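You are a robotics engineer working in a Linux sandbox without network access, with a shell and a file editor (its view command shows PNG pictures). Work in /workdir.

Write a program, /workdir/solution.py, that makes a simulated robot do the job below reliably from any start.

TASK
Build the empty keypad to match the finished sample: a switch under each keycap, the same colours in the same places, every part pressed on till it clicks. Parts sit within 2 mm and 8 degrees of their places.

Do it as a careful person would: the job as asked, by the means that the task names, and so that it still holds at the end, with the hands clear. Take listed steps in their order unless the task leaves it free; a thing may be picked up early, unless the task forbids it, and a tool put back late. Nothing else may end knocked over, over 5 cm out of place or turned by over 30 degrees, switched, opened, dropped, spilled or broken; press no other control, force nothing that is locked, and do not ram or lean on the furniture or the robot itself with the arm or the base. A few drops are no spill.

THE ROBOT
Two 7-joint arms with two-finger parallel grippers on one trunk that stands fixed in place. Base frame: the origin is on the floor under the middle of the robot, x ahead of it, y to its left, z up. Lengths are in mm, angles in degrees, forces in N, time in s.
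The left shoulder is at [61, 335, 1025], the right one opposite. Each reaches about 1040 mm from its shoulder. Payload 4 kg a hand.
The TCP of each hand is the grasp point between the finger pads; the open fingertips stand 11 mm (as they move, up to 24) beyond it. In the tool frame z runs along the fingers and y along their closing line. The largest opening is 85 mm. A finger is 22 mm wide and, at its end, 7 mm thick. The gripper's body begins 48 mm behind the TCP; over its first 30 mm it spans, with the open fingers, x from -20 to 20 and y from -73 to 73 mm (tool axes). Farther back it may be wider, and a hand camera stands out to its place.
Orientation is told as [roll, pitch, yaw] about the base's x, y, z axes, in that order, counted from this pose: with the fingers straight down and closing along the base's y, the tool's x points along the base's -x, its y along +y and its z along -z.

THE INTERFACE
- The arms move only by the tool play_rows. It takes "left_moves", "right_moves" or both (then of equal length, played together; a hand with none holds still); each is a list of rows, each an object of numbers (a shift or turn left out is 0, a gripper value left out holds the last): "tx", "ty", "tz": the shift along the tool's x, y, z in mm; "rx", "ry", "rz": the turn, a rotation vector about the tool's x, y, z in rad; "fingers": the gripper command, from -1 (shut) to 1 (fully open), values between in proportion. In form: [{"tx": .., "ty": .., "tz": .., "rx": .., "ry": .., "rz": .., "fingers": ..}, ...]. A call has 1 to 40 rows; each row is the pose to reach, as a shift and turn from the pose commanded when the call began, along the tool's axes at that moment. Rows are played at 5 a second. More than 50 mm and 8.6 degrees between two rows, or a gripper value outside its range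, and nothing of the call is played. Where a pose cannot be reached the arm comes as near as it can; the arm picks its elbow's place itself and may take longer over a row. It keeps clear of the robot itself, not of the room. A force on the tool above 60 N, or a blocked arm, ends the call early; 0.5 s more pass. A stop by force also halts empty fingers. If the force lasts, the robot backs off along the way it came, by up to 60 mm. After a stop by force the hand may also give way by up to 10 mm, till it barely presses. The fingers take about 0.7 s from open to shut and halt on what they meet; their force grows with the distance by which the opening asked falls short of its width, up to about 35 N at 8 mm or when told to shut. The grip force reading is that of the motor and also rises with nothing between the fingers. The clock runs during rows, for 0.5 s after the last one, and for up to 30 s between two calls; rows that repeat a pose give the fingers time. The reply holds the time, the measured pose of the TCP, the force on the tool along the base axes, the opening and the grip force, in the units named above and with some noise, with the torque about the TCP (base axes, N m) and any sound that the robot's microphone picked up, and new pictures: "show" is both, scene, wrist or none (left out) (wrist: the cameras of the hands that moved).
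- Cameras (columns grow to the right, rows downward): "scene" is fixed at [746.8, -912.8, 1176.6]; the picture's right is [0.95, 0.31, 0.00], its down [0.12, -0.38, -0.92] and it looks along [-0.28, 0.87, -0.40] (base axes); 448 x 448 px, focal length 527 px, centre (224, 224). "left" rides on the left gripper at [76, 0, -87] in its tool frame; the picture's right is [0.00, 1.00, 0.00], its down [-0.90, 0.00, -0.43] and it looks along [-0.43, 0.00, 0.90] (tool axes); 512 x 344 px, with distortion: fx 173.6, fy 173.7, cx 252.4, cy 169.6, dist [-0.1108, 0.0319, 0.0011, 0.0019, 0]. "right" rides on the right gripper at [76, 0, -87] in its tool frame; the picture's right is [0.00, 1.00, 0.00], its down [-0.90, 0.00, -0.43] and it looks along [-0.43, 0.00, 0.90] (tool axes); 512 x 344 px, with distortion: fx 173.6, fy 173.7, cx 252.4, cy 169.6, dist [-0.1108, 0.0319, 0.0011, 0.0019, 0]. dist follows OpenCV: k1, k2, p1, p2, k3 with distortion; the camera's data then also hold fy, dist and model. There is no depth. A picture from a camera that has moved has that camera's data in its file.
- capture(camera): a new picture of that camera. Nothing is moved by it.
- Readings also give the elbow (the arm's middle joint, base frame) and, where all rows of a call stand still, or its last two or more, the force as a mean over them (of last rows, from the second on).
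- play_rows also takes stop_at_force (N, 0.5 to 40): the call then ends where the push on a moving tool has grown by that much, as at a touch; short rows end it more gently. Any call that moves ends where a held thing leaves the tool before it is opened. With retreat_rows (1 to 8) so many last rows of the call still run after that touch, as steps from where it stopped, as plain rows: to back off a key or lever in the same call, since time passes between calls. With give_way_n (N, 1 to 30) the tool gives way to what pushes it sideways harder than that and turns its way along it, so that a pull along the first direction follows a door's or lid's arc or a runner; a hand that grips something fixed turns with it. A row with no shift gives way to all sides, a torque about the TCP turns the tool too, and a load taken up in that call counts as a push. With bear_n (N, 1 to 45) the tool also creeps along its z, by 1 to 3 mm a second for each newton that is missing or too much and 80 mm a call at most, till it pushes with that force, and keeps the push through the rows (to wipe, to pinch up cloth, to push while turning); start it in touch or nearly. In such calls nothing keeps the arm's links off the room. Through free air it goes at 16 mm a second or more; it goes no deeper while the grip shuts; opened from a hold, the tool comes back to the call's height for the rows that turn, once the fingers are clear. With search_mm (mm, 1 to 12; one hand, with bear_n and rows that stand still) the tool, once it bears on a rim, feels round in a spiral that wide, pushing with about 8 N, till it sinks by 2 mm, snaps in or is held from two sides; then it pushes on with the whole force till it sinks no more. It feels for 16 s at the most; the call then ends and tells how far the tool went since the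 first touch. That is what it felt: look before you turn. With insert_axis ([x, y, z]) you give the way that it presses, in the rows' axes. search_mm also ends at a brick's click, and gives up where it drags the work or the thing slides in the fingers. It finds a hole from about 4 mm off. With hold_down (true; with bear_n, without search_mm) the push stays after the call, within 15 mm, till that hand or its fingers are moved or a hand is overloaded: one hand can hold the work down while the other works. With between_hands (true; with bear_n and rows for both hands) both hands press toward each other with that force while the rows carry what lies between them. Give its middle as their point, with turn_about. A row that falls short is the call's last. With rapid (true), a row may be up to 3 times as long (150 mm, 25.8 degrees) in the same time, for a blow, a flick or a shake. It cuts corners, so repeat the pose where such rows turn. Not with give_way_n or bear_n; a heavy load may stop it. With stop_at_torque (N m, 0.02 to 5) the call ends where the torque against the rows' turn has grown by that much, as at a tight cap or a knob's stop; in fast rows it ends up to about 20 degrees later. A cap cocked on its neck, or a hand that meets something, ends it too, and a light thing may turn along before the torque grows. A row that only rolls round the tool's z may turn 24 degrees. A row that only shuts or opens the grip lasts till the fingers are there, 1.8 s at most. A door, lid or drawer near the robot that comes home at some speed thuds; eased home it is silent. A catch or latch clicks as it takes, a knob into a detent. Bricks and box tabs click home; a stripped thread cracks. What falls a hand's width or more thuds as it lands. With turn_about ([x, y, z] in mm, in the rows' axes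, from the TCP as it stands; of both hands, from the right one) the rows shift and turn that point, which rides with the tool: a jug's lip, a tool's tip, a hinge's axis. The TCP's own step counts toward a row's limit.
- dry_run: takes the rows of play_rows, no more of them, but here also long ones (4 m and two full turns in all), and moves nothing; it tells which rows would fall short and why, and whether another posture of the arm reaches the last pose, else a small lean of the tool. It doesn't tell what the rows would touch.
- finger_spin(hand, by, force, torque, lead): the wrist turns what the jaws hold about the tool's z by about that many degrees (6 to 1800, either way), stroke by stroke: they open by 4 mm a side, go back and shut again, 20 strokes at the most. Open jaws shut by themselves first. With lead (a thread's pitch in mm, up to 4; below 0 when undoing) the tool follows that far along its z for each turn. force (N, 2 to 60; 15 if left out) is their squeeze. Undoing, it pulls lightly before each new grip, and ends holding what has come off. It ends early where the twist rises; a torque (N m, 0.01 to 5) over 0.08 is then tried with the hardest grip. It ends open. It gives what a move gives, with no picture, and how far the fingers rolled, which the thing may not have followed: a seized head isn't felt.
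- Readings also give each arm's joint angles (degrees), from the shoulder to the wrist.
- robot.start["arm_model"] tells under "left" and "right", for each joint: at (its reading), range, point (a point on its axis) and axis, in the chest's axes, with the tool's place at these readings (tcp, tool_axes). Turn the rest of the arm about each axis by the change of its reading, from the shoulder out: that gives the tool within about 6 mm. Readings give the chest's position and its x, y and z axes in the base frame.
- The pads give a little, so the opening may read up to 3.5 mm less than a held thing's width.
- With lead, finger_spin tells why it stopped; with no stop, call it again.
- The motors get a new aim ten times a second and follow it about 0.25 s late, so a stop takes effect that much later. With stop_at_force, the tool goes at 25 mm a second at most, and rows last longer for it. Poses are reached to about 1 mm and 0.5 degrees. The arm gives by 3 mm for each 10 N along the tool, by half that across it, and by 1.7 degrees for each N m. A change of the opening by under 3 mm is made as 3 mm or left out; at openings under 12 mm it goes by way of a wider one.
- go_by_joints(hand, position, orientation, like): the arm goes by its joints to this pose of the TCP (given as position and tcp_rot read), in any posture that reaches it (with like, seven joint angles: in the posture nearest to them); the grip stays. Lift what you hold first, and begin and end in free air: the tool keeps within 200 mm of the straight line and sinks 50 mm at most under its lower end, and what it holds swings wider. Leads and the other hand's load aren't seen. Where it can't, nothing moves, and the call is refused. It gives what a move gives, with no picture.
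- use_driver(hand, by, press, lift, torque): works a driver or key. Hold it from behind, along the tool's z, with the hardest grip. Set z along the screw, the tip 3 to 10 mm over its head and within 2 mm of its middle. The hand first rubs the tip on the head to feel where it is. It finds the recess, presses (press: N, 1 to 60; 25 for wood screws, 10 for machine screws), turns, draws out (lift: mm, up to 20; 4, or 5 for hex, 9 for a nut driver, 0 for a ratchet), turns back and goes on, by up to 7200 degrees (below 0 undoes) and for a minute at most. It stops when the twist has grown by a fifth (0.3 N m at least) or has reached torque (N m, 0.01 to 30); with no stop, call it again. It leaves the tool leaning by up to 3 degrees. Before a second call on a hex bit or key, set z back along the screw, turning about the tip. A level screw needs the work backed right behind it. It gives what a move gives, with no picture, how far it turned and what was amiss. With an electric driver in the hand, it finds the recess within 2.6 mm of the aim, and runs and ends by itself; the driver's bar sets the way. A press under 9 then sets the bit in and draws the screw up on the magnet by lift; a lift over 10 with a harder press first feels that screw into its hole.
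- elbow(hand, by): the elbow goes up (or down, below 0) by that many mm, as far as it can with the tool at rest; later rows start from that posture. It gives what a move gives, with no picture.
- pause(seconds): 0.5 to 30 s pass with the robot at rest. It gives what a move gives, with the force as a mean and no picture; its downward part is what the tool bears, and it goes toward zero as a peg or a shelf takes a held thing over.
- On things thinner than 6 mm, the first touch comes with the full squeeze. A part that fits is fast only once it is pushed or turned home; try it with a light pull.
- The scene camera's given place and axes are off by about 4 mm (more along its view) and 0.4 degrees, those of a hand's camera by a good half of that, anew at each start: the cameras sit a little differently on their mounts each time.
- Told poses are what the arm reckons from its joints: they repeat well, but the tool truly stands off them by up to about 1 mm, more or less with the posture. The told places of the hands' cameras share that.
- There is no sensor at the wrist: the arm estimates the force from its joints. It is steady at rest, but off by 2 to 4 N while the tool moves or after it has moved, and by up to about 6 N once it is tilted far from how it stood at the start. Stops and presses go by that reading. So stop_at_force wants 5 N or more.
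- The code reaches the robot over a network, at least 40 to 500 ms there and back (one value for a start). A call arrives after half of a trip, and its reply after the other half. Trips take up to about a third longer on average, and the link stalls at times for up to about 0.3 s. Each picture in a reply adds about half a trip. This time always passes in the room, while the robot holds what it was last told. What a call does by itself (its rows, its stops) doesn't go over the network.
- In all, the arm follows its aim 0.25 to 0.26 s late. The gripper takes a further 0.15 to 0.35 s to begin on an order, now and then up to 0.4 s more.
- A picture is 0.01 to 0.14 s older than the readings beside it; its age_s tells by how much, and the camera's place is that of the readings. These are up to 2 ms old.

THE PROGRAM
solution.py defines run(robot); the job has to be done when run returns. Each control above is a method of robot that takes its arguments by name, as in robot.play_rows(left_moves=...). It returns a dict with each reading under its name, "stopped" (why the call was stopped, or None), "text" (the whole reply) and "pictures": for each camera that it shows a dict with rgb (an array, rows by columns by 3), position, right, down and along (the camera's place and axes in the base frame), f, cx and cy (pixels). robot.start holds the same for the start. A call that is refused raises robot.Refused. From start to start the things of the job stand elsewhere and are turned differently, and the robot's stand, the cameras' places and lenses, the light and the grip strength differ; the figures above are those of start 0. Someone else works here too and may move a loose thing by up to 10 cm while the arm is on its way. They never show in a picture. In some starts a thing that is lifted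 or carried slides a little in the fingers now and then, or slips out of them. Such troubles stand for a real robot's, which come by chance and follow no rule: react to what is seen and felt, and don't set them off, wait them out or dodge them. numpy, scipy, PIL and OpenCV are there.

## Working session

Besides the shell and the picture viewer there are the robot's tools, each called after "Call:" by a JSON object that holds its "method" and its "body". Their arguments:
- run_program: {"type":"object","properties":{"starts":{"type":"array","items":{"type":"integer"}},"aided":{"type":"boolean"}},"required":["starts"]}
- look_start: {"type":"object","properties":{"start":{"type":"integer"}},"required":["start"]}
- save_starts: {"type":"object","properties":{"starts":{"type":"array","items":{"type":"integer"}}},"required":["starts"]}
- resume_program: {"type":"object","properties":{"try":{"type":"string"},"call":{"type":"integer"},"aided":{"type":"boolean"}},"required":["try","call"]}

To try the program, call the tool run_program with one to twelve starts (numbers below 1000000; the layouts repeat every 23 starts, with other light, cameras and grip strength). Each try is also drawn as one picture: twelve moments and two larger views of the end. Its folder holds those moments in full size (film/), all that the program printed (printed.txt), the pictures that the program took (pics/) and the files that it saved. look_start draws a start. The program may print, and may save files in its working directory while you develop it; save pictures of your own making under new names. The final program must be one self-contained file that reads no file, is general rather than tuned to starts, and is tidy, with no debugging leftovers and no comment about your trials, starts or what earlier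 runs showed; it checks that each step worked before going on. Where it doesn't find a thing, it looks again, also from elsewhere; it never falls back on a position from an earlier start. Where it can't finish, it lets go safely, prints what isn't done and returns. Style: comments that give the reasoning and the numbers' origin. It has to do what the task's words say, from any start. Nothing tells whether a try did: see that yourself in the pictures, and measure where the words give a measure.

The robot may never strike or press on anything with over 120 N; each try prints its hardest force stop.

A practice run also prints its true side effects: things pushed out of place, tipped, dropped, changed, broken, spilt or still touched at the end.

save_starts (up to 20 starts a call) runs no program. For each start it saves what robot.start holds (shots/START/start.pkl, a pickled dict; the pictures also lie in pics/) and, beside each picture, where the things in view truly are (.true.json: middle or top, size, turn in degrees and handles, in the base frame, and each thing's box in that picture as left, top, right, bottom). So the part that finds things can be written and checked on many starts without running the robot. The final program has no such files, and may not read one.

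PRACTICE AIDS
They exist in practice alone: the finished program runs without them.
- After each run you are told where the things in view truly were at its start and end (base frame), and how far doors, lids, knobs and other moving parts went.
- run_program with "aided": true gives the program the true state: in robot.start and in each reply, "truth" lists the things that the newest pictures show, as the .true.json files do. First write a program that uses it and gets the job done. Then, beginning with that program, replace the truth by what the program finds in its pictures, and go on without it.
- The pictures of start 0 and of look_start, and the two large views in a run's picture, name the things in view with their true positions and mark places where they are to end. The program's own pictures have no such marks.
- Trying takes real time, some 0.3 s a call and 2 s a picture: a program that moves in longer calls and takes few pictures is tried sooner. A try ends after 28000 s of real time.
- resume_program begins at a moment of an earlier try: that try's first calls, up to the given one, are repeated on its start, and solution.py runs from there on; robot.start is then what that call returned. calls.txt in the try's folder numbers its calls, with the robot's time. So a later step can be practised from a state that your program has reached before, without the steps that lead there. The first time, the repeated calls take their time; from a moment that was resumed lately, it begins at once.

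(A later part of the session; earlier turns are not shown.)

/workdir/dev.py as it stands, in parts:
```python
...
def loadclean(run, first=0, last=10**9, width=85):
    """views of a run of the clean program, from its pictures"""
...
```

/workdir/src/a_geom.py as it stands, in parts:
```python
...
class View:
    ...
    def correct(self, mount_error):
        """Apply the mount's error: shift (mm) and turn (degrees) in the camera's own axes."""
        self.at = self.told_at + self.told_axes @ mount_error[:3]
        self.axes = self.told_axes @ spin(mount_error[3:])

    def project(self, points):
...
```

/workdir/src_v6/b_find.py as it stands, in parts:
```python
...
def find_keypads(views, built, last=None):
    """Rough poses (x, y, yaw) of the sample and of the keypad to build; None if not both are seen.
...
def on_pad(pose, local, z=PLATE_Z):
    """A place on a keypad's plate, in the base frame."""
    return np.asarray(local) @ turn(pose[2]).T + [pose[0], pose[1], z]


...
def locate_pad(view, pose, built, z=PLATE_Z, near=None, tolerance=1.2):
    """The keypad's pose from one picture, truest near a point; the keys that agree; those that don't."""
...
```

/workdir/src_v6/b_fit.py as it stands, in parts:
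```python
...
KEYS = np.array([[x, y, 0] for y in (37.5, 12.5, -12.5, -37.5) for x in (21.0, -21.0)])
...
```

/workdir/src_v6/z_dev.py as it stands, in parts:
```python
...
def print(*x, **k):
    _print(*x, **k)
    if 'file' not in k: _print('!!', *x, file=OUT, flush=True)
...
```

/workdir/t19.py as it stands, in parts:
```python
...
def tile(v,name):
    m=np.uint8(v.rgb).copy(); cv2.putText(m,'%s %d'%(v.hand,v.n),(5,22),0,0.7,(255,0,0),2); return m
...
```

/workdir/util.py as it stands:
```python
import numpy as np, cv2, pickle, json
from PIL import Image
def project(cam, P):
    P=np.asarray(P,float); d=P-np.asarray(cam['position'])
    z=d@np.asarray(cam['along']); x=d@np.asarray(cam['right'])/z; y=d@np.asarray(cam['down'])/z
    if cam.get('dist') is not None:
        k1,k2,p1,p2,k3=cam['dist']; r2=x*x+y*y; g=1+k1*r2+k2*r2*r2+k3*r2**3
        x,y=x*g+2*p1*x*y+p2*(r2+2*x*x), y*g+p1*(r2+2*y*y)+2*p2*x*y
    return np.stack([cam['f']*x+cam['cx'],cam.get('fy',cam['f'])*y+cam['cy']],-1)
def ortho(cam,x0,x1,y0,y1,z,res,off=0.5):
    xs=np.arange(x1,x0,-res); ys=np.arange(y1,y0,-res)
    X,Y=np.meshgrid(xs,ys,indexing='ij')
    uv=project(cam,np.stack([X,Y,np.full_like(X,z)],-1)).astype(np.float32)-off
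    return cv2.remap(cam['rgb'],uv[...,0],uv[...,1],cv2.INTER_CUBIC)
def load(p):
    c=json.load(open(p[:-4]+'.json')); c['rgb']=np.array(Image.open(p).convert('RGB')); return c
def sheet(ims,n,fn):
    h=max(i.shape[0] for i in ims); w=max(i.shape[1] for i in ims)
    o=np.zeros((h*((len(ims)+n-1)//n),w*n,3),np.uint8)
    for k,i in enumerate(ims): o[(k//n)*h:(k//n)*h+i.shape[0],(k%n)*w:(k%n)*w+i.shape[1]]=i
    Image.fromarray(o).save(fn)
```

View /workdir/v/s82.png

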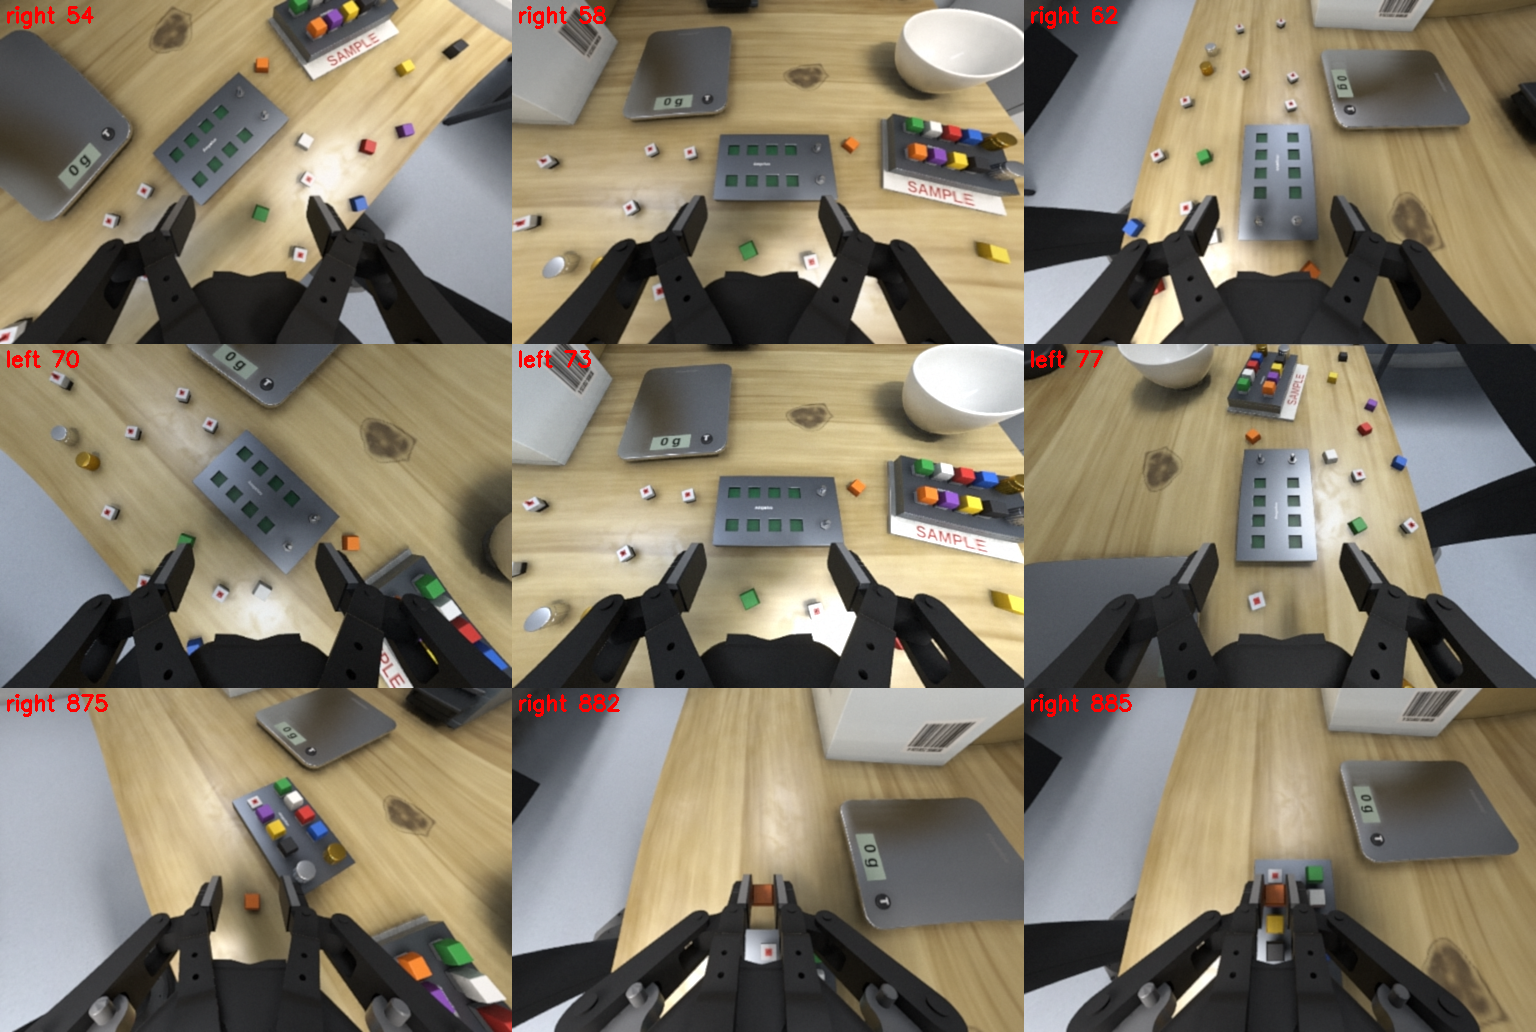

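```bash
cd /workdir; ls; cmp solution.py runs/036_start82/solution.py && echo same; wc -l solution.py; cat t19.py; grep -n "def calibrate" -A70 src/b_find* | head -150
```

```text
__pycache__
brief.sh
c1.pkl
c2.pkl
d1.pkl
d2.pkl
d3.pkl
d4.pkl
dev.py
e1.py
e2.py
e3.py
e4.py
ed.py
fit0.py
g.npy
k1.pkl
k2.pkl
lib0.py
lint.py
main.py
mk.sh
mount.pkl
o1.txt
o2.txt
o3.txt
pics
runs
shots
sol_keep.py
solution.py
src
src_v1
src_v2
src_v3
src_v4
src_v5
src_v6
start0
t1.py
t10.py
t11.py
t12.py
t13.py
t14.py
t15.py
t16.py
t17.py
t18.py
t19.py
t2.py
t3.py
t4.py
t5.py
t6.py
t7.py
t8.py
t9.py
t_a.py
t_b.py
t_cls.py
t_dim.py
t_f.py
t_h.py
t_i.py
t_k.py
t_kin.py
t_m.py
t_mask.py
t_mos.py
t_pad.py
t_pad2.py
t_s.py
util.py
v
x_drop.py
x_right.py
x_rise.py
x_sw.py
x_swap.py
x_tip.py
x_way.py
same
1396 solution.py
from dev import *
V=loadclean('036_start82'); print(len(V))
def tile(v,name):
    m=np.uint8(v.rgb).copy(); cv2.putText(m,'%s %d'%(v.hand,v.n),(5,22),0,0.7,(255,0,0),2); return m
A=V[:18]; s,p=find_keypads(A[:12],[None]*10); print('rough',s,p)
for v in A:
    pose,ag,ot=locate_pad(v,p,[None]*8)
    if ag or ot:
        seen=sight_keys(v,pose,[None]*8,PLATE_Z)
        print(v.hand,v.n,'agreed',len(ag),'others',len(ot),pose,' '.join('%d:%.2f'%(k,x.misfit) for k,x in seen.items()))
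ims=[tile(v,'') for v in A[12:18]+V[-3:]]
cv2.imwrite('v/s82.png',np.vstack([np.hstack(ims[j:j+3]) for j in (0,3,6)])[...,::-1])
155:def calibrate(views, pose):
156-    """Mount errors of the hand cameras and the empty keypad's pose, from its sockets in all views.
157-
158-    views: {hand: its views}. Gives None if a camera saw too few sockets."""
159-    errors = {hand: np.zeros(6) for hand in views}
160-    for attempt in range(2):                    # the second round finds sockets that the first missed
161-        marks = []
162-        for hand, own in views.items():
163-            for view in own:
164-                agreed = locate_pad(view, pose, [None] * len(KEYS))[1]
165-                if len(agreed) >= 4:
166-                    marks.append((hand, view, list(agreed), view.project([s.foot for s in agreed.values()])))
167-
168-        def misses(x):
169-            errors.update(zip(views, x[3:].reshape(-1, 6)))
170-            # Mounts are off by about 3 mm and 0.3 degrees; the fits by about 0.2 px.
171-            gaps = [x[3:] / np.tile([3, 3, 3, 0.3, 0.3, 0.3], len(views))]
172-            for hand, view, keys, pixels in marks:
173-                view.correct(errors[hand])
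174-                gaps.append((view.project(on_pad(x, KEYS[keys])) - pixels).ravel() / 0.2)
175-            return np.concatenate(gaps)
176-
177-        found = least_squares(misses, np.concatenate([pose, *errors.values()]), loss="soft_l1").x
178-        misses(found)
179-        pose = found[:3]
180-        for hand, own in views.items():
181-            for view in own:
182-                view.correct(errors[hand])
183-    if min(sum(mark[0] == hand for mark in marks) for hand in views) < 3:
184-        return None
185-    return pose, errors
186-
187-
188-def disc(radius):
189-    """A round mask for the maps; the radius in mm."""
190-    steps = np.arange(-int(radius / CELL), int(radius / CELL) + 1) * CELL
191-    return np.uint8(np.hypot(steps, steps[:, None]) <= radius)
192-
193-
194-def unlike_wood(tints):
195-    """From 0 for bare wood to 1; grain and glare stay under 0.6."""
196-    return np.clip(np.nan_to_num(tint_gap(tints, 0), nan=1) / 0.35, 0, 1).astype(np.float32)
197-
198-
199-def disc_mean(image, radius):
200-    return cv2.filter2D(np.float32(image), -1, np.float32(disc(radius)) / disc(radius).sum())
201-
202-
203-def spots(tints, sample, pad):
204-    """Cells where a map shows a part-sized patch that is unlike the wood round it, the clearest first."""
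205-    odd = unlike_wood(tints)
206-    keypads = (beyond(CARD, sample, MAP_GRID) < 3) | (beyond(PLATE, pad, MAP_GRID) < 3)
207-    odd[keypads] = 1
208-    score = disc_mean(cv2.morphologyEx(odd, cv2.MORPH_TOPHAT, disc(18)) * ~keypads, 8)      # without large things
209-    peaks = (score == cv2.dilate(score, disc(13))) & (score > 0.33)     # parts score over 0.5, glare under 0.25
210-    return sorted(zip(*np.nonzero(peaks)), key=lambda cell: -score[cell])
211-
212-
213-def room_map(tints, parts):
214-    """Each cell's distance from the bench's edge and from all that stands on it, but for these parts."""
215-    taken = cv2.morphologyEx(np.uint8(unlike_wood(tints) > 0.6), cv2.MORPH_OPEN, disc(3))
216-    for part in parts:
217-        taken[np.linalg.norm(MAP_GRID - part.foot[:2], axis=2) < 20] = 0
218-    return cv2.distanceTransform(1 - taken, cv2.DIST_L2, 5) * CELL
219-
220-
221-class Part:
222-    """A loose part; if it is tilted, its top points along its yaw."""
223-
224-    def __init__(self, kind, foot, yaw=0.0, tilt=0, tint=GREY, misfit=0.0, places=()):
225-        self.kind, self.foot, self.yaw, self.tilt, self.tint, self.misfit = kind, foot, yaw, tilt, tint, misfit
```

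```bash
cd /workdir; grep -n "def locate_pad" -A75 src/b_find*; cat dev.py; cat runs/036_start82/printed.txt | head -60
```

```text
110:def locate_pad(view, pose, built, z=PLATE_Z, near=None, tolerance=1.2):
111-    """The keypad's pose from one picture, truest near a point; the keys that agree; those that don't."""
112-    for attempt in range(3):
113-        seen = sight_keys(view, pose, built, z)
114-        good = [key for key in seen if seen[key].misfit < 0.45]
115-        if len(good) < 2:
116-            return pose, {}, set(seen)
117-        feet = np.array([seen[key].foot for key in good])[:, :2]
118-        weights = 1 / np.hypot(1, np.linalg.norm(feet - (view.at if near is None else near)[:2], axis=1) / 45)
119-
120-        def misses(x):
121-            return on_pad(x, KEYS[good])[:, :2] - feet
122-
123-        before = pose
124-        pose = least_squares(lambda x: np.r_[(misses(x) * weights[:, None]).ravel(), 0.05 * (x[2] - before[2])],
125-                             pose, loss="soft_l1", f_scale=0.2).x
126-        if np.linalg.norm(pose - before) < 1.5:     # else the fits began too far off: do them again
127-            break
128-    agreed = {key: seen[key] for key, miss in zip(good, misses(pose)) if np.linalg.norm(miss) < tolerance}
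129-    return pose, agreed, set(seen) - set(agreed)
130-
131-
132-def explained(views, guess, built, z):
133-    """How many of a keypad's keys are found from this guess, each by its share of the views; and the pose."""
134-    nearest = sorted(views, key=lambda view: view.slant(on_pad(guess, [0, 0, 0], z)))[:4]
135-    found = [locate_pad(view, guess, built, z, tolerance=2.5) for view in nearest]
136-    votes = [[key in agreed for pose, agreed, others in found if key in [*agreed, *others]] for key in range(len(KEYS))]
137-    return sum(map(np.mean, filter(None, votes))), max(found, key=lambda one: len(one[1]))[0]
138-
139-
140-def confirm_pad(views, guesses, built, z):
141-    """A keypad's pose from the shapes of its keys; None if no guess leads to most of them.
142-
143-    The rows repeat, so a pose may be a whole key off; it then explains six of them at best."""
144-    tried = [(len(KEYS) / 2, None)]
145-    for guess in guesses:
146-        for shift in (0, -25, 25):
147-            count, pose = explained(views, np.r_[on_pad(guess, [0, shift, 0])[:2], guess[2]], built, z)
148-            if count > 6.9:
149-                return pose
150-            tried.append((count - 0.7 * bool(shift), pose))     # the guess has evidence of its own
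151-            guess = guess if shift else pose
152-    return max(tried, key=lambda one: one[0])[1]
153-
154-
155-def calibrate(views, pose):
156-    """Mount errors of the hand cameras and the empty keypad's pose, from its sockets in all views.
157-
158-    views: {hand: its views}. Gives None if a camera saw too few sockets."""
159-    errors = {hand: np.zeros(6) for hand in views}
160-    for attempt in range(2):                    # the second round finds sockets that the first missed
161-        marks = []
162-        for hand, own in views.items():
163-            for view in own:
164-                agreed = locate_pad(view, pose, [None] * len(KEYS))[1]
165-                if len(agreed) >= 4:
166-                    marks.append((hand, view, list(agreed), view.project([s.foot for s in agreed.values()])))
167-
168-        def misses(x):
169-            errors.update(zip(views, x[3:].reshape(-1, 6)))
170-            # Mounts are off by about 3 mm and 0.3 degrees; the fits by about 0.2 px.
171-            gaps = [x[3:] / np.tile([3, 3, 3, 0.3, 0.3, 0.3], len(views))]
172-            for hand, view, keys, pixels in marks:
173-                view.correct(errors[hand])
174-                gaps.append((view.project(on_pad(x, KEYS[keys])) - pixels).ravel() / 0.2)
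175-            return np.concatenate(gaps)
176-
177-        found = least_squares(misses, np.concatenate([pose, *errors.values()]), loss="soft_l1").x
178-        misses(found)
179-        pose = found[:3]
180-        for hand, own in views.items():
181-            for view in own:
182-                view.correct(errors[hand])
183-    if min(sum(mark[0] == hand for mark in marks) for hand in views) < 3:
184-        return None
185-    return pose, errors
import pickle, time, glob, sys, os, json
for f in ('a_geom','b_fit','b_find'): exec(open(f'/workdir/src/{f}.py').read())
from util import sheet
np.set_printoptions(suppress=True, linewidth=200, precision=2)
def loadv(d):
    L=pickle.load(open(d+'/log.pkl','rb')); out=[]
    for c in L:
        v=View(c['pic'],c['at'],c['axes'],c['width'],np.array(c.get('err',np.zeros(6)))); v.hand=c['hand']; v.tag=c['tag']; v.truth=c['truth']; v.rec=c; out.append(v)
    return out
def truth(V):
    T={}
    for v in V:
        t=v.truth or []
        for x in (t['things'] if isinstance(t,dict) else t): T[(x['name'],tuple(x['centre']))]=x
    return list(T.values())
for f in ('c_arm','d_job'): exec(open(f'/workdir/src/{f}.py').read())
def tours(d):
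    V=loadv('runs/'+d); err={v.hand:v.rec['err'] for v in V[20:]}
    for v in V: v.correct(err.get(v.hand,v.rec['err']))
    A=[v for v in V if v.tag in ('survey','seek_stray')]; return [A[k:k+12] for k in range(0,len(A),12)]
def fakejob(S0):
    j=Job.__new__(Job); j.built=[None]*10; j.refused=[]; j.failed=[]
    s,p=find_keypads(S0,j.built); j.sample=confirm_pad(S0,[s],['cap']*8,SAMPLE_Z); j.pad=confirm_pad(S0,[p],j.built,PLATE_Z)
    j.wanted=[tint_at(S0,q) for q in on_pad(j.sample,PLACES,SAMPLE_TOP)]
    j.room=None; t=refind(j,S0); j.room=room_map(t,j.parts); j.first=(0,S0,(j.sample,j.pad),[p.outline() for p in j.parts]); return j
def refind(j,S):
    t=bench_map(S,TABLE+11); j.found=find_parts(S,spots(t,j.sample,j.pad),list(filter(j.needed,SOLIDS)),j.room)
    j.parts=[part for kind in SOLIDS for part in j.match([p for p in j.found if p.kind==kind],kind)]; return t
def show(j): return ' '.join('%s%s%d(%.0f,%.0f %.2f)'%('' if p in j.parts else '*',p.kind[0],p.tilt,*p.foot[:2],p.misfit) for p in j.found if p.misfit>0.17 or p.tilt or p not in j.parts)+' n=%d/%d'%(len(j.parts),len(j.missing()))
def loadclean(run, first=0, last=10**9, width=85):
    """views of a run of the clean program, from its pictures"""
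    c=pickle.load(open('/workdir/mount.pkl','rb')); out=[]
    for f in sorted(glob.glob('/workdir/runs/%s/pics/*t.json'%run),key=lambda f:int(os.path.basename(f).split('_')[0])):
        n=int(os.path.basename(f).split('_')[0])
        if n==0 or not first<=n<=last: continue
        p=json.load(open(f)); p['rgb']=cv2.imread(f[:-4]+'png')[...,::-1]
        A=Rotation.from_matrix(np.column_stack([p['right'],p['down'],p['along']])).as_matrix()@c[0].T
        v=View(p,np.array(p['position'])-A@c[1],A,width,np.zeros(6)); v.hand='left' if 'left' in os.path.basename(f) else 'right'; v.n=n; out.append(v)
    return out
def firstlook(run):
    V=loadclean(run,last=110)[:18]; S=V[:12]; s,p=find_keypads(S,[None]*10)
    pose,err=calibrate({h:[v for v in V if v.hand==h] for h in('left','right')},p)
    return S,err
Setback: the empty keypad's sockets are not seen well enough
Setback: the empty keypad's sockets are not seen well enough
Setback: the empty keypad's sockets are not seen well enough
Setback: the empty keypad's sockets are not seen well enough
Setback: a switch is no longer where it was
Done: every part clicked into its place.
```

```bash
cd /workdir; export OMP_NUM_THREADS=1; cat > t20.py <<'EOF'
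from dev import *
def calibrate2(views, pose, tols):
    errors = {hand: np.zeros(6) for hand in views}; counts=[]
    for tolerance in tols:
        marks = []
        for hand, own in views.items():
            for view in own:
                agreed = locate_pad(view, pose, [None] * len(KEYS), tolerance=tolerance)[1]
                if len(agreed) >= 4:
                    marks.append((hand, view, list(agreed), view.project([s.foot for s in agreed.values()])))
        counts.append([(sum(m[0]==h for m in marks),sum(len(m[2]) for m in marks if m[0]==h)) for h in views])
        def misses(x):
            errors.update(zip(views, x[3:].reshape(-1, 6)))
            gaps = [x[3:] / np.tile([3, 3, 3, 0.3, 0.3, 0.3], len(views))]
            for hand, view, keys, pixels in marks:
                view.correct(errors[hand])
                gaps.append((view.project(on_pad(x, KEYS[keys])) - pixels).ravel() / 0.2)
            return np.concatenate(gaps)
        found = least_squares(misses, np.concatenate([pose, *errors.values()]), loss="soft_l1").x
        r=misses(found); pose = found[:3]
        for hand, own in views.items():
            for view in own: view.correct(errors[hand])
    return pose, errors, counts, np.sqrt(np.mean(r[12:]**2))*0.2 if len(r)>12 else np.nan
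for run in sys.argv[1:]:
    V=loadclean(run,last=110)[:18]; S=V[:12]; s,p=find_keypads(S,[None]*10)
    for tols in ((1.2,1.2),(4,1.2)):
        for v in V: v.correct(np.zeros(6))
        t=time.time(); pose,err,c,rms=calibrate2({h:[v for v in V if v.hand==h] for h in('left','right')},p,tols)
        print(run,tols,pose,err['left'],err['right'],c,'%.2f px'%rms,flush=True)
EOF
ls runs | tail -40; timeout 500 python3 t20.py 036_start82
```

```text
027_start25
028_start18
028_start3
029_start41
029_start50
029_start51
029_start52
029_start53
029_start54
030_start55
030_start56
030_start57
030_start58
030_start59
030_start60
031_start61
031_start62
031_start63
031_start65
031_start66
031_start67
032_start68
032_start69
032_start70
032_start71
032_start72
033_start68
034_start68
035_start68
035_start73
035_start74
035_start75
035_start76
035_start91
036_start77
036_start78
036_start79
036_start80
036_start81
036_start82
036_start82 (1.2, 1.2) [698.94 106.67  -0.06] [-2.54 -0.93  2.98  0.11  0.19  0.2 ] [ 0.  0. -0. -0.  0.  0.] [[(7, 48), (0, 0)], [(7, 48), (0, 0)]] 0.21 px
036_start82 (4, 1.2) [699.18 106.72   0.03] [-2.46 -1.09  2.86  0.11  0.17  0.18] [ 2.25 -0.43 -8.68  0.16 -0.35 -0.2 ] [[(7, 48), (4, 32)], [(7, 48), (4, 32)]] 0.21 px
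```

```bash
cd /workdir; grep -n "calibrate" -B28 -A22 src/d_job.py | sed -n 1,150p
```

```text
92-
93-    # ------------------------------------------------------------------------ looking
94-
95-    def use(self, arm):
96-        for other in self.arms:
97-            if other is not arm:
98-                other.rest()
99-
100-    def picture_bench(self, tour):
101-        """Each hand's views of its half of the bench; three tours look from slightly different places."""
102-        dx, dy, z = [(0, 0, 85), (-25, 55, 100), (15, -45, 75)][tour % 3]
103-        views = {}
104-        for arm in self.arms:
105-            self.use(arm)
106-            views[arm.hand] = []
107-            for x, y in ((510, 400), (510, 230), (510, 60), (665, 60), (665, 230), (665, 400)):
108-                arm.travel([x + dx, (y + dy) * arm.side], 0, 15, width=85, z=TABLE + z)
109-                views[arm.hand].append(arm.look())
110-        return views
111-
112-    def survey(self, tour):
113-        """Find the keypads and the loose parts anew."""
114-        by_hand = self.picture_bench(tour)
115-        views = sum(by_hand.values(), [])
116-        if self.first is None:
117-            rough = find_keypads(views, self.built)
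118-            if rough is None:
119-                raise Setback("the two keypads are not to be seen")
120:            self.calibrate(by_hand, rough[1])
121-            last = [rough[0], self.pad]
122-        else:
123-            last = [self.sample, self.pad]
124-        guesses = list(zip(*filter(None, [find_keypads(views, self.built, last), last])))
125-        sample = confirm_pad(views, guesses[0], FINISHED, SAMPLE_Z)
126-        pad = confirm_pad(views, guesses[1], self.built, PLATE_Z)
127-        if sample is None or pad is None:
128-            raise Setback("the keypads' keys are not seen well enough")
129-        self.sample, self.pad = sample, pad
130-        if self.first is None:
131-            self.wanted = [tint_at(views, top) for top in on_pad(sample, PLACES, SAMPLE_TOP)]
132-            if np.isnan(self.wanted).any():
133-                raise Setback("the sample's colours are not all to be seen")
134-        tints = bench_map(views, TABLE + 11)
135-        found = find_parts(views, spots(tints, sample, pad), list(filter(self.needed, SOLIDS)), self.room)
136-        self.parts = [part for kind in SOLIDS for part in self.match([p for p in found if p.kind == kind], kind)]
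137-        if self.first is None:
138-            self.first = (tour, views, (sample, pad), [part.outline() for part in self.parts])
139-            self.room = room_map(tints, self.parts)
140-
141-    def match(self, parts, kind):
142-        """Those of the parts that the open places need. Matching all at once settles near colours."""
143-        places = self.needed(kind)
144-        if kind == "switch":
145-            for part in parts:
146-                part.places = places
147-            return parts[:len(places)]
148-        gaps = np.array([tint_gap(part.tint, self.wanted[place]) + part.misfit / 4
149-                         + sum(k == place and np.linalg.norm(part.foot - at) < 12 for k, at in self.refused) / 5
150-                         for part in parts for place in places]).reshape(len(parts), len(places))
151-        for i, j in zip(*linear_sum_assignment(np.minimum(gaps, 0.8))):
152-            if gaps[i, j] < 0.8:
153-                parts[i].places = [places[j]]
154-        return [part for part in parts if part.places]
155-
156-    def seek_stray(self):
157-        """Where a part lies that has fallen on or against something; None if none is seen.
158-
159-        There its shape is hard to fit, but it shows when the first pictures are taken again."""
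160-        tour, first_views, first_poses, vacated = self.first
161-        views = sum(self.picture_bench(tour).values(), [])
162-        known = vacated + [part.outline() for part in self.parts]
163-        for kind, site in zip(self.built, on_pad(self.pad, PLACES)):
164-            for fitted in ("switch", "cap") if kind == "cap" else filter(None, [kind]):
165-                known.append(Part(fitted, site + SEAT[fitted] * UP, self.pad[2]).outline())
166-        poses = (self.sample, self.pad)
167-        changes = [change(then, now, zip(first_poses, poses), known) for then, now in zip(first_views, views)]
168-        return find_stray(views, changes, poses)
169-
170:    def calibrate(self, views, pad):
171-        """Add views of the empty keypad from other sides, which tell a camera's error from its place."""
172-        more = {hand: list(own) for hand, own in views.items()}
173-        for arm in self.arms[::-1]:
174-            self.use(arm)
175-            for azimuth, lean in ((arm.side * 45, 30), (0, 45), (-arm.side * 90, 45)):
176-                nib = np.r_[pad[:2], TABLE + 75] - 60 * heading(azimuth)
177-                for step in range(40):
178-                    if arm.reaches(nib, azimuth, lean):
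179-                        arm.travel(nib, azimuth, lean, z=nib[2])
180-                        more[arm.hand].append(arm.look())
181-                        break
182-                    nib[:2] += 0.02 * (arm.shoulder - nib)[:2]
183:        found = calibrate(more, pad)
184-        if found is None:
185-            raise Setback("the empty keypad's sockets are not seen well enough")
186-        self.pad = found[0]
187-        for arm in self.arms:
188-            arm.mount_error = found[1][arm.hand]
189-
190-    # ------------------------------------------------------------------------ planning
191-
192-    def keypad_boxes(self):
193-        """The keypads and all that stands on them, as boxes: (corners, pose, height of the top)."""
194-        boxes = [(PLATE, self.pad, PLATE_Z), (CARD, self.sample, TABLE + 7), (PLATE, self.sample, SAMPLE_Z + 1)]
195-        on_keypad = self.built[:len(KEYS)] + [kind or "shaft" for kind in self.built[len(KEYS):]]
196-        for pose, z, kinds in ((self.pad, PLATE_Z, on_keypad), (self.sample, SAMPLE_Z + 1, FINISHED)):
197-            boxes += [(square(BULK[kind][0]), np.r_[site[:2], pose[2]], z + BULK[kind][1])
198-                      for kind, site in zip(kinds, on_pad(pose, PLACES)) if kind]
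199-        return boxes
200-
201-    def clearance(self, nib, azimuth, lean, width, part):
202-        """The gripper's least distance from the keypads and the parts other than this one."""
203-        points = nib + gripper_points(width) @ leaning(azimuth, lean).T
204-        boxes = [(square(20), np.r_[other.foot[:2], other.yaw], TABLE + 18)
205-                 for other in self.parts if np.linalg.norm(other.foot - part.foot) > 8] + self.keypad_boxes()
```

```bash
cd /workdir; export OMP_NUM_THREADS=1; sed -i 's/((1.2,1.2),(4,1.2))/((1.2,1.2),(5,1.2))/' t20.py
(timeout 550 python3 t20.py 036_start82 036_start81 036_start80 036_start79 036_start78 036_start77 035_start91 035_start76 035_start75 035_start74 035_start73 035_start68 032_start69 032_start70 032_start71 032_start72 > o1.txt 2>&1 &
timeout 550 python3 t20.py 031_start61 031_start62 031_start63 031_start65 031_start66 031_start67 030_start55 030_start56 030_start57 030_start58 030_start59 030_start60 029_start41 029_start50 029_start51 029_start52 029_start53 029_start54 > o2.txt 2>&1; wait); cat o1.txt o2.txt | sed 's/  */ /g'
```

```text
036_start82 (1.2, 1.2) [698.94 106.67 -0.06] [-2.54 -0.93 2.98 0.11 0.19 0.2 ] [ 0. 0. -0. -0. 0. 0.] [[(7, 48), (0, 0)], [(7, 48), (0, 0)]] 0.21 px
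036_start82 (5, 1.2) [699.18 106.72 0.03] [-2.46 -1.09 2.86 0.11 0.17 0.18] [ 2.25 -0.43 -8.68 0.16 -0.35 -0.2 ] [[(7, 48), (4, 32)], [(7, 48), (4, 32)]] 0.21 px
036_start81 (1.2, 1.2) [699.26 -43.99 0.06] [ 0.42 3.63 -1.55 0.71 -0.12 -0.27] [-0.02 0.91 -0.14 0.59 0. -0.09] [[(5, 36), (6, 42)], [(5, 36), (6, 42)]] 0.23 px
036_start81 (5, 1.2) [699.26 -43.99 0.06] [ 0.42 3.63 -1.55 0.71 -0.12 -0.27] [-0.02 0.91 -0.14 0.59 0. -0.09] [[(5, 36), (6, 42)], [(5, 36), (6, 42)]] 0.23 px
036_start80 (1.2, 1.2) [749.77 -43.3 -0.05] [-0.64 1.02 1.1 0.09 -0.21 0.09] [ 0.09 -2.6 0.55 -0.16 0.14 -0.21] [[(4, 32), (5, 38)], [(4, 32), (5, 38)]] 0.43 px
036_start80 (5, 1.2) [749.77 -43.3 -0.05] [-0.64 1.02 1.1 0.09 -0.21 0.09] [ 0.09 -2.6 0.55 -0.16 0.14 -0.21] [[(4, 32), (5, 38)], [(4, 32), (5, 38)]] 0.43 px
036_start79 (1.2, 1.2) [700.52 57.28 0.03] [-0.38 1.16 -0.24 -0.13 -0.11 0.48] [ 0.86 -2.23 3.63 -0.43 -0.08 -0.08] [[(6, 44), (5, 35)], [(6, 44), (5, 36)]] 0.11 px
036_start79 (5, 1.2) [700.52 57.28 0.03] [-0.38 1.17 -0.24 -0.13 -0.11 0.48] [ 0.86 -2.23 3.63 -0.43 -0.08 -0.08] [[(6, 44), (5, 36)], [(6, 44), (5, 36)]] 0.11 px
036_start78 (1.2, 1.2) [749.62 106.63 0. ] [ 0.9 1.73 -6.09 0.51 0.15 -0.14] [-0.43 0.45 3.43 0.28 -0.04 -0.08] [[(4, 19), (4, 32)], [(5, 40), (4, 32)]] 0.14 px
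036_start78 (5, 1.2) [749.62 106.63 0. ] [ 0.94 1.66 -6.09 0.5 0.14 -0.14] [-0.43 0.45 3.44 0.29 -0.04 -0.08] [[(5, 40), (4, 32)], [(5, 40), (4, 32)]] 0.14 px
036_start77 (1.2, 1.2) [749.58 56.48 0.07] [ 0.52 -0.73 -5.22 0.39 0.2 -0.11] [ 1.26 1.44 -1.96 0.19 -0.24 0.07] [[(3, 14), (4, 32)], [(5, 40), (4, 32)]] 0.27 px
036_start77 (5, 1.2) [749.58 56.47 0.07] [ 0.53 -0.88 -5.24 0.35 0.2 -0.11] [ 1.25 1.43 -1.96 0.18 -0.24 0.07] [[(5, 40), (4, 32)], [(5, 40), (4, 32)]] 0.27 px
035_start91 (1.2, 1.2) [749.54 -43.37 -0.17] [-0.51 1.93 -0.01 0.62 -0.02 0.29] [-1.57 1.23 4.94 0.09 -0.04 0.16] [[(4, 32), (5, 30)], [(4, 32), (5, 38)]] 0.29 px
035_start91 (5, 1.2) [749.55 -43.37 -0.17] [-0.51 1.94 -0.01 0.62 -0.02 0.29] [-1.56 1.23 4.97 0.1 -0.04 0.16] [[(4, 32), (5, 38)], [(4, 32), (5, 38)]] 0.29 px
035_start76 (1.2, 1.2) [749.68 5.92 0.1 ] [ 0.7 1.37 -3.46 0.44 0.08 0.08] [-3.19 2.01 2.12 0.08 -0.37 -0.36] [[(5, 31), (4, 32)], [(5, 36), (4, 32)]] 0.35 px
035_start76 (5, 1.2) [749.68 5.92 0.1 ] [ 0.69 1.34 -3.46 0.43 0.08 0.08] [-3.2 2.02 2.12 0.08 -0.37 -0.36] [[(5, 36), (4, 32)], [(5, 36), (4, 32)]] 0.35 px
035_start75 (1.2, 1.2) [750.44 56.28 -0.07] [-1.5 0.4 -3.62 -0.01 0.02 0.01] [ 0.2 0.44 3.13 -0.49 0.26 0.1 ] [[(5, 39), (4, 29)], [(5, 40), (4, 32)]] 0.18 px
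035_start75 (5, 1.2) [750.44 56.28 -0.07] [-1.5 0.39 -3.62 -0.02 0.02 0.01] [ 0.15 0.46 3.12 -0.48 0.28 0.1 ] [[(5, 40), (4, 32)], [(5, 40), (4, 32)]] 0.18 px
035_start74 (1.2, 1.2) [699.4 56.42 -0.11] [-1.01 -1.49 -2.14 0.3 -0.14 -0.11] [-0.46 -0.5 -0.95 -0.11 -0.19 -0.16] [[(6, 43), (5, 36)], [(6, 44), (5, 36)]] 0.20 px
035_start74 (5, 1.2) [699.4 56.42 -0.11] [-1.01 -1.49 -2.14 0.3 -0.14 -0.11] [-0.46 -0.5 -0.95 -0.11 -0.19 -0.16] [[(6, 44), (5, 36)], [(6, 44), (5, 36)]] 0.20 px
035_start73 (1.2, 1.2) [699.34 106.72 0.04] [ 0.33 1.15 -1.86 0.25 0.03 -0.13] [-0.2 -1.46 7.92 0.2 -0.04 -0.33] [[(7, 48), (3, 14)], [(7, 48), (4, 32)]] 0.29 px
035_start73 (5, 1.2) [699.34 106.71 0.04] [ 0.33 1.14 -1.86 0.25 0.03 -0.13] [-0.2 -1.49 7.93 0.19 -0.04 -0.33] [[(7, 48), (4, 32)], [(7, 48), (4, 32)]] 0.29 px
035_start68 (1.2, 1.2) [749.45 -43.88 -0.04] [ 0.6 -2.56 -2.75 -0.66 -0.69 0.24] [ 0.67 -2.02 -4.12 -0.32 0.14 -0.17] [[(4, 32), (5, 36)], [(4, 32), (5, 38)]] 0.56 px
035_start68 (5, 1.2) [749.45 -43.88 -0.04] [ 0.6 -2.55 -2.76 -0.66 -0.69 0.24] [ 0.68 -2.02 -4.12 -0.32 0.14 -0.17] [[(4, 32), (5, 38)], [(4, 32), (5, 38)]] 0.56 px
032_start69 (1.2, 1.2) [700.08 -43.16 0.06] [-0.89 1.56 -2.48 0.1 0.43 0.23] [-0.19 0.48 0.94 -0.23 -0.18 -0.3 ] [[(5, 36), (6, 42)], [(5, 36), (6, 42)]] 0.33 px
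032_start69 (5, 1.2) [700.08 -43.16 0.06] [-0.89 1.56 -2.48 0.1 0.43 0.23] [-0.19 0.48 0.94 -0.23 -0.18 -0.3 ] [[(5, 36), (6, 42)], [(5, 36), (6, 42)]] 0.33 px
032_start70 (1.2, 1.2) [699.96 -43.59 0.03] [ 0.92 0.36 -1.76 0.26 -0.12 -0.02] [-0.6 0.31 0.96 -0.08 0.19 -0.24] [[(5, 36), (6, 42)], [(5, 36), (6, 42)]] 0.25 px
032_start70 (5, 1.2) [699.96 -43.59 0.03] [ 0.92 0.36 -1.76 0.26 -0.12 -0.02] [-0.6 0.31 0.96 -0.08 0.19 -0.24] [[(5, 36), (6, 42)], [(5, 36), (6, 42)]] 0.25 px
032_start71 (1.2, 1.2) [749.79 -93.61 -0.06] [-0.67 1.65 -2.07 0.43 0.12 -0.17] [-0.23 -1.07 1.05 0. 0.12 0.03] [[(4, 31), (5, 40)], [(4, 32), (5, 40)]] 0.28 px
032_start71 (5, 1.2) [749.79 -93.61 -0.06] [-0.67 1.64 -2.07 0.42 0.12 -0.17] [-0.23 -1.08 1.05 0. 0.12 0.03] [[(4, 32), (5, 40)], [(4, 32), (5, 40)]] 0.28 px
032_start72 (1.2, 1.2) [750.06 5.9 -0.12] [-3.33 2.53 -2.68 0.23 -0.06 0.1 ] [ 0.17 0.78 -0.1 -0.04 -0.07 0.12] [[(5, 36), (4, 32)], [(5, 36), (4, 32)]] 0.22 px
032_start72 (5, 1.2) [750.06 5.9 -0.12] [-3.33 2.53 -2.68 0.23 -0.06 0.1 ] [ 0.17 0.78 -0.1 -0.04 -0.07 0.12] [[(5, 36), (4, 32)], [(5, 36), (4, 32)]] 0.22 px
031_start61 (1.2, 1.2) [749.73 6.14 -0.14] [-2.3 3.58 -2.96 0.15 0.25 0.06] [-1.72 -2.52 -3.49 -0.37 0.15 0.01] [[(5, 35), (4, 30)], [(5, 36), (4, 31)]] 0.41 px
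031_start61 (5, 1.2) [749.73 6.14 -0.13] [-2.3 3.57 -2.97 0.15 0.25 0.06] [-1.72 -2.53 -3.49 -0.37 0.15 0.01] [[(5, 36), (4, 32)], [(5, 36), (4, 31)]] 0.42 px
031_start62 (1.2, 1.2) [700.14 56.73 -0.01] [-1.2 -0.31 0.06 0.31 -0.18 -0.08] [ 2.26 -2.23 1.19 -0.65 -0.39 -0.06] [[(6, 44), (5, 36)], [(6, 44), (5, 36)]] 0.39 px
031_start62 (5, 1.2) [700.14 56.73 -0.01] [-1.2 -0.31 0.06 0.31 -0.18 -0.08] [ 2.26 -2.23 1.19 -0.65 -0.39 -0.06] [[(6, 44), (5, 36)], [(6, 44), (5, 36)]] 0.39 px
031_start63 (1.2, 1.2) [700.04 56.5 0.05] [2.21 1.4 0.61 0.14 0.14 0.14] [-2. -3.75 1.32 -0.42 0.12 -0.06] [[(6, 44), (5, 36)], [(6, 44), (5, 36)]] 0.35 px
031_start63 (5, 1.2) [700.04 56.5 0.05] [2.21 1.4 0.61 0.14 0.14 0.14] [-2. -3.75 1.32 -0.42 0.12 -0.06] [[(6, 44), (5, 36)], [(6, 44), (5, 36)]] 0.35 px
031_start65 (1.2, 1.2) [749.92 -44.15 -0.05] [ 0.43 -0.58 2.45 -0.16 0.17 0.05] [-2.17 -0.16 -5.66 -0.01 -0.03 -0.02] [[(4, 32), (5, 29)], [(4, 32), (5, 39)]] 0.18 px
031_start65 (5, 1.2) [749.92 -44.15 -0.04] [ 0.42 -0.58 2.45 -0.16 0.17 0.05] [-2.17 -0.16 -5.67 -0.01 -0.03 -0.02] [[(4, 32), (5, 39)], [(4, 32), (5, 39)]] 0.18 px
031_start66 (1.2, 1.2) [699.42 -43.17 0.03] [ 1.36 0.47 -2.23 0.45 0.11 0.1 ] [-1.48 0.69 1.99 0.22 -0.22 -0.03] [[(5, 35), (6, 42)], [(5, 36), (6, 42)]] 0.36 px
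031_start66 (5, 1.2) [699.42 -43.17 0.03] [ 1.36 0.47 -2.23 0.44 0.11 0.1 ] [-1.48 0.69 1.99 0.22 -0.22 -0.03] [[(5, 36), (6, 42)], [(5, 36), (6, 42)]] 0.36 px
031_start67 (1.2, 1.2) [750.22 105.94 -0.21] [2.14 1.54 0.93 0.46 0.06 0.29] [ 2.24 -1.95 2.65 -0.12 0.36 -0.02] [[(5, 40), (4, 31)], [(5, 40), (4, 32)]] 0.21 px
031_start67 (5, 1.2) [750.22 105.94 -0.21] [2.14 1.54 0.93 0.46 0.06 0.29] [ 2.25 -1.95 2.65 -0.12 0.36 -0.02] [[(5, 40), (4, 32)], [(5, 40), (4, 32)]] 0.21 px
030_start55 (1.2, 1.2) [748.78 106.57 0.14] [-2.5 1.51 -1.63 0.12 0.21 -0.2 ] [-0.95 -0.01 0.11 0.12 -0.45 0.04] [[(5, 40), (4, 32)], [(5, 40), (4, 32)]] 0.35 px
030_start55 (5, 1.2) [748.78 106.57 0.14] [-2.5 1.51 -1.63 0.12 0.21 -0.2 ] [-0.95 -0.01 0.11 0.12 -0.45 0.04] [[(5, 40), (4, 32)], [(5, 40), (4, 32)]] 0.35 px
030_start56 (1.2, 1.2) [700. 56.61 -0.04] [1.37 1.7 2.14 0.33 0.18 0.06] [ 1.9 -0.17 2.6 0.12 0.13 0.17] [[(6, 44), (5, 36)], [(6, 44), (5, 36)]] 0.46 px
030_start56 (5, 1.2) [700. 56.61 -0.04] [1.37 1.7 2.14 0.33 0.18 0.06] [ 1.9 -0.17 2.6 0.12 0.13 0.17] [[(6, 44), (5, 36)], [(6, 44), (5, 36)]] 0.46 px
030_start57 (1.2, 1.2) [750.01 -42.91 -0.08] [-0.33 -0.84 0.05 0.16 -0.02 -0.17] [-0.14 -0.32 2.15 0.5 0.13 -0.13] [[(4, 32), (5, 38)], [(4, 32), (5, 38)]] 0.24 px
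030_start57 (5, 1.2) [750.01 -42.91 -0.08] [-0.33 -0.84 0.05 0.16 -0.02 -0.17] [-0.14 -0.32 2.15 0.5 0.13 -0.13] [[(4, 32), (5, 38)], [(4, 32), (5, 38)]] 0.24 px
030_start58 (1.2, 1.2) [699.71 -43.68 0.01] [-0.88 0.57 0.89 0.14 -0.37 -0.17] [ 1.29 0.64 -0.14 0.01 0.09 -0.14] [[(5, 36), (6, 42)], [(5, 36), (6, 42)]] 0.22 px
030_start58 (5, 1.2) [699.71 -43.68 0.01] [-0.88 0.57 0.89 0.14 -0.37 -0.17] [ 1.29 0.64 -0.14 0.01 0.09 -0.14] [[(5, 36), (6, 42)], [(5, 36), (6, 42)]] 0.22 px
030_start59 (1.2, 1.2) [699.4 106.35 0.06] [ 1.71 1.44 1.28 0.19 -0.2 0.15] [ 0.23 -2.49 4.23 -0.01 -0.05 -0.28] [[(7, 48), (4, 32)], [(7, 48), (4, 32)]] 0.18 px
030_start59 (5, 1.2) [699.4 106.35 0.06] [ 1.71 1.44 1.28 0.19 -0.2 0.15] [ 0.23 -2.49 4.23 -0.01 -0.05 -0.28] [[(7, 48), (4, 32)], [(7, 48), (4, 32)]] 0.18 px
030_start60 (1.2, 1.2) [749.85 6.63 -0.01] [ 2.69 -1.9 4.23 0.06 -0.25 0.2 ] [ 0.32 3.53 -3.19 1.03 0.04 -0.18] [[(4, 28), (4, 28)], [(4, 32), (4, 32)]] 0.34 px
030_start60 (5, 1.2) [749.85 6.64 -0.01] [ 2.7 -1.89 4.24 0.06 -0.26 0.2 ] [ 0.32 3.46 -3.2 1. 0.03 -0.19] [[(4, 32), (4, 32)], [(4, 32), (4, 32)]] 0.34 px
029_start41 (1.2, 1.2) [750.25 6.45 -0.03] [-2.59 0.01 -2.84 0.06 0.18 -0.13] [-2.34 -3.13 2.77 -0.7 0.24 -0.09] [[(5, 35), (4, 30)], [(5, 36), (4, 32)]] 0.45 px
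029_start41 (5, 1.2) [750.25 6.45 -0.03] [-2.6 -0. -2.84 0.06 0.18 -0.13] [-2.32 -3.06 2.78 -0.68 0.23 -0.09] [[(5, 36), (4, 32)], [(5, 36), (4, 32)]] 0.45 px
029_start50 (1.2, 1.2) [700.5 106.3 -0.02] [0.68 0.3 2.68 0.08 0.26 0.15] [ 0.83 -1.71 -3.14 -0.26 0.27 0.32] [[(7, 48), (4, 32)], [(7, 48), (4, 32)]] 0.26 px
029_start50 (5, 1.2) [700.5 106.3 -0.02] [0.68 0.3 2.68 0.08 0.26 0.15] [ 0.83 -1.71 -3.14 -0.26 0.27 0.32] [[(7, 48), (4, 32)], [(7, 48), (4, 32)]] 0.26 px
029_start51 (1.2, 1.2) [699.8 55.83 -0.06] [ 0.86 -2.07 -2.16 -0.21 -0.21 0.18] [-0.12 0.43 -0.75 0.09 -0.08 0.07] [[(6, 44), (5, 36)], [(6, 44), (5, 36)]] 0.16 px
029_start51 (5, 1.2) [699.8 55.83 -0.06] [ 0.86 -2.07 -2.16 -0.21 -0.21 0.18] [-0.12 0.43 -0.75 0.09 -0.08 0.07] [[(6, 44), (5, 36)], [(6, 44), (5, 36)]] 0.16 px
029_start52 (1.2, 1.2) [749.1 56.1 -0.17] [-0.79 -0.67 -4.75 0.12 -0.19 -0.05] [-2.04 -1.35 -0.06 -0.06 0.33 0.24] [[(5, 32), (4, 32)], [(5, 40), (4, 32)]] 0.50 px
029_start52 (5, 1.2) [749.1 56.1 -0.16] [-0.81 -0.67 -4.75 0.12 -0.19 -0.05] [-2.03 -1.35 -0.06 -0.06 0.33 0.23] [[(5, 40), (4, 32)], [(5, 40), (4, 32)]] 0.50 px
029_start53 (1.2, 1.2) [749.86 5.97 -0.08] [ 0.77 -0.25 -0.7 0.01 0.35 0.07] [-0.4 -4. 1.93 -0.44 0.16 -0.32] [[(5, 36), (4, 32)], [(5, 36), (4, 32)]] 0.31 px
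029_start53 (5, 1.2) [749.86 5.97 -0.08] [ 0.77 -0.25 -0.7 0.01 0.35 0.07] [-0.4 -4. 1.93 -0.44 0.16 -0.32] [[(5, 36), (4, 32)], [(5, 36), (4, 32)]] 0.31 px
029_start54 (1.2, 1.2) [749.29 55.82 -0.16] [-1.69 -1.16 6.46 0.21 0.13 0.05] [ 0.39 -2.18 0.23 0.13 -0.02 0.05] [[(5, 26), (4, 32)], [(5, 38), (4, 32)]] 0.29 px
029_start54 (5, 1.2) [749.29 55.82 -0.16] [-1.7 -1.15 6.47 0.21 0.13 0.05] [ 0.39 -2.19 0.23 0.13 -0.02 0.05] [[(5, 39), (4, 32)], [(5, 38), (4, 32)]] 0.29 px
```

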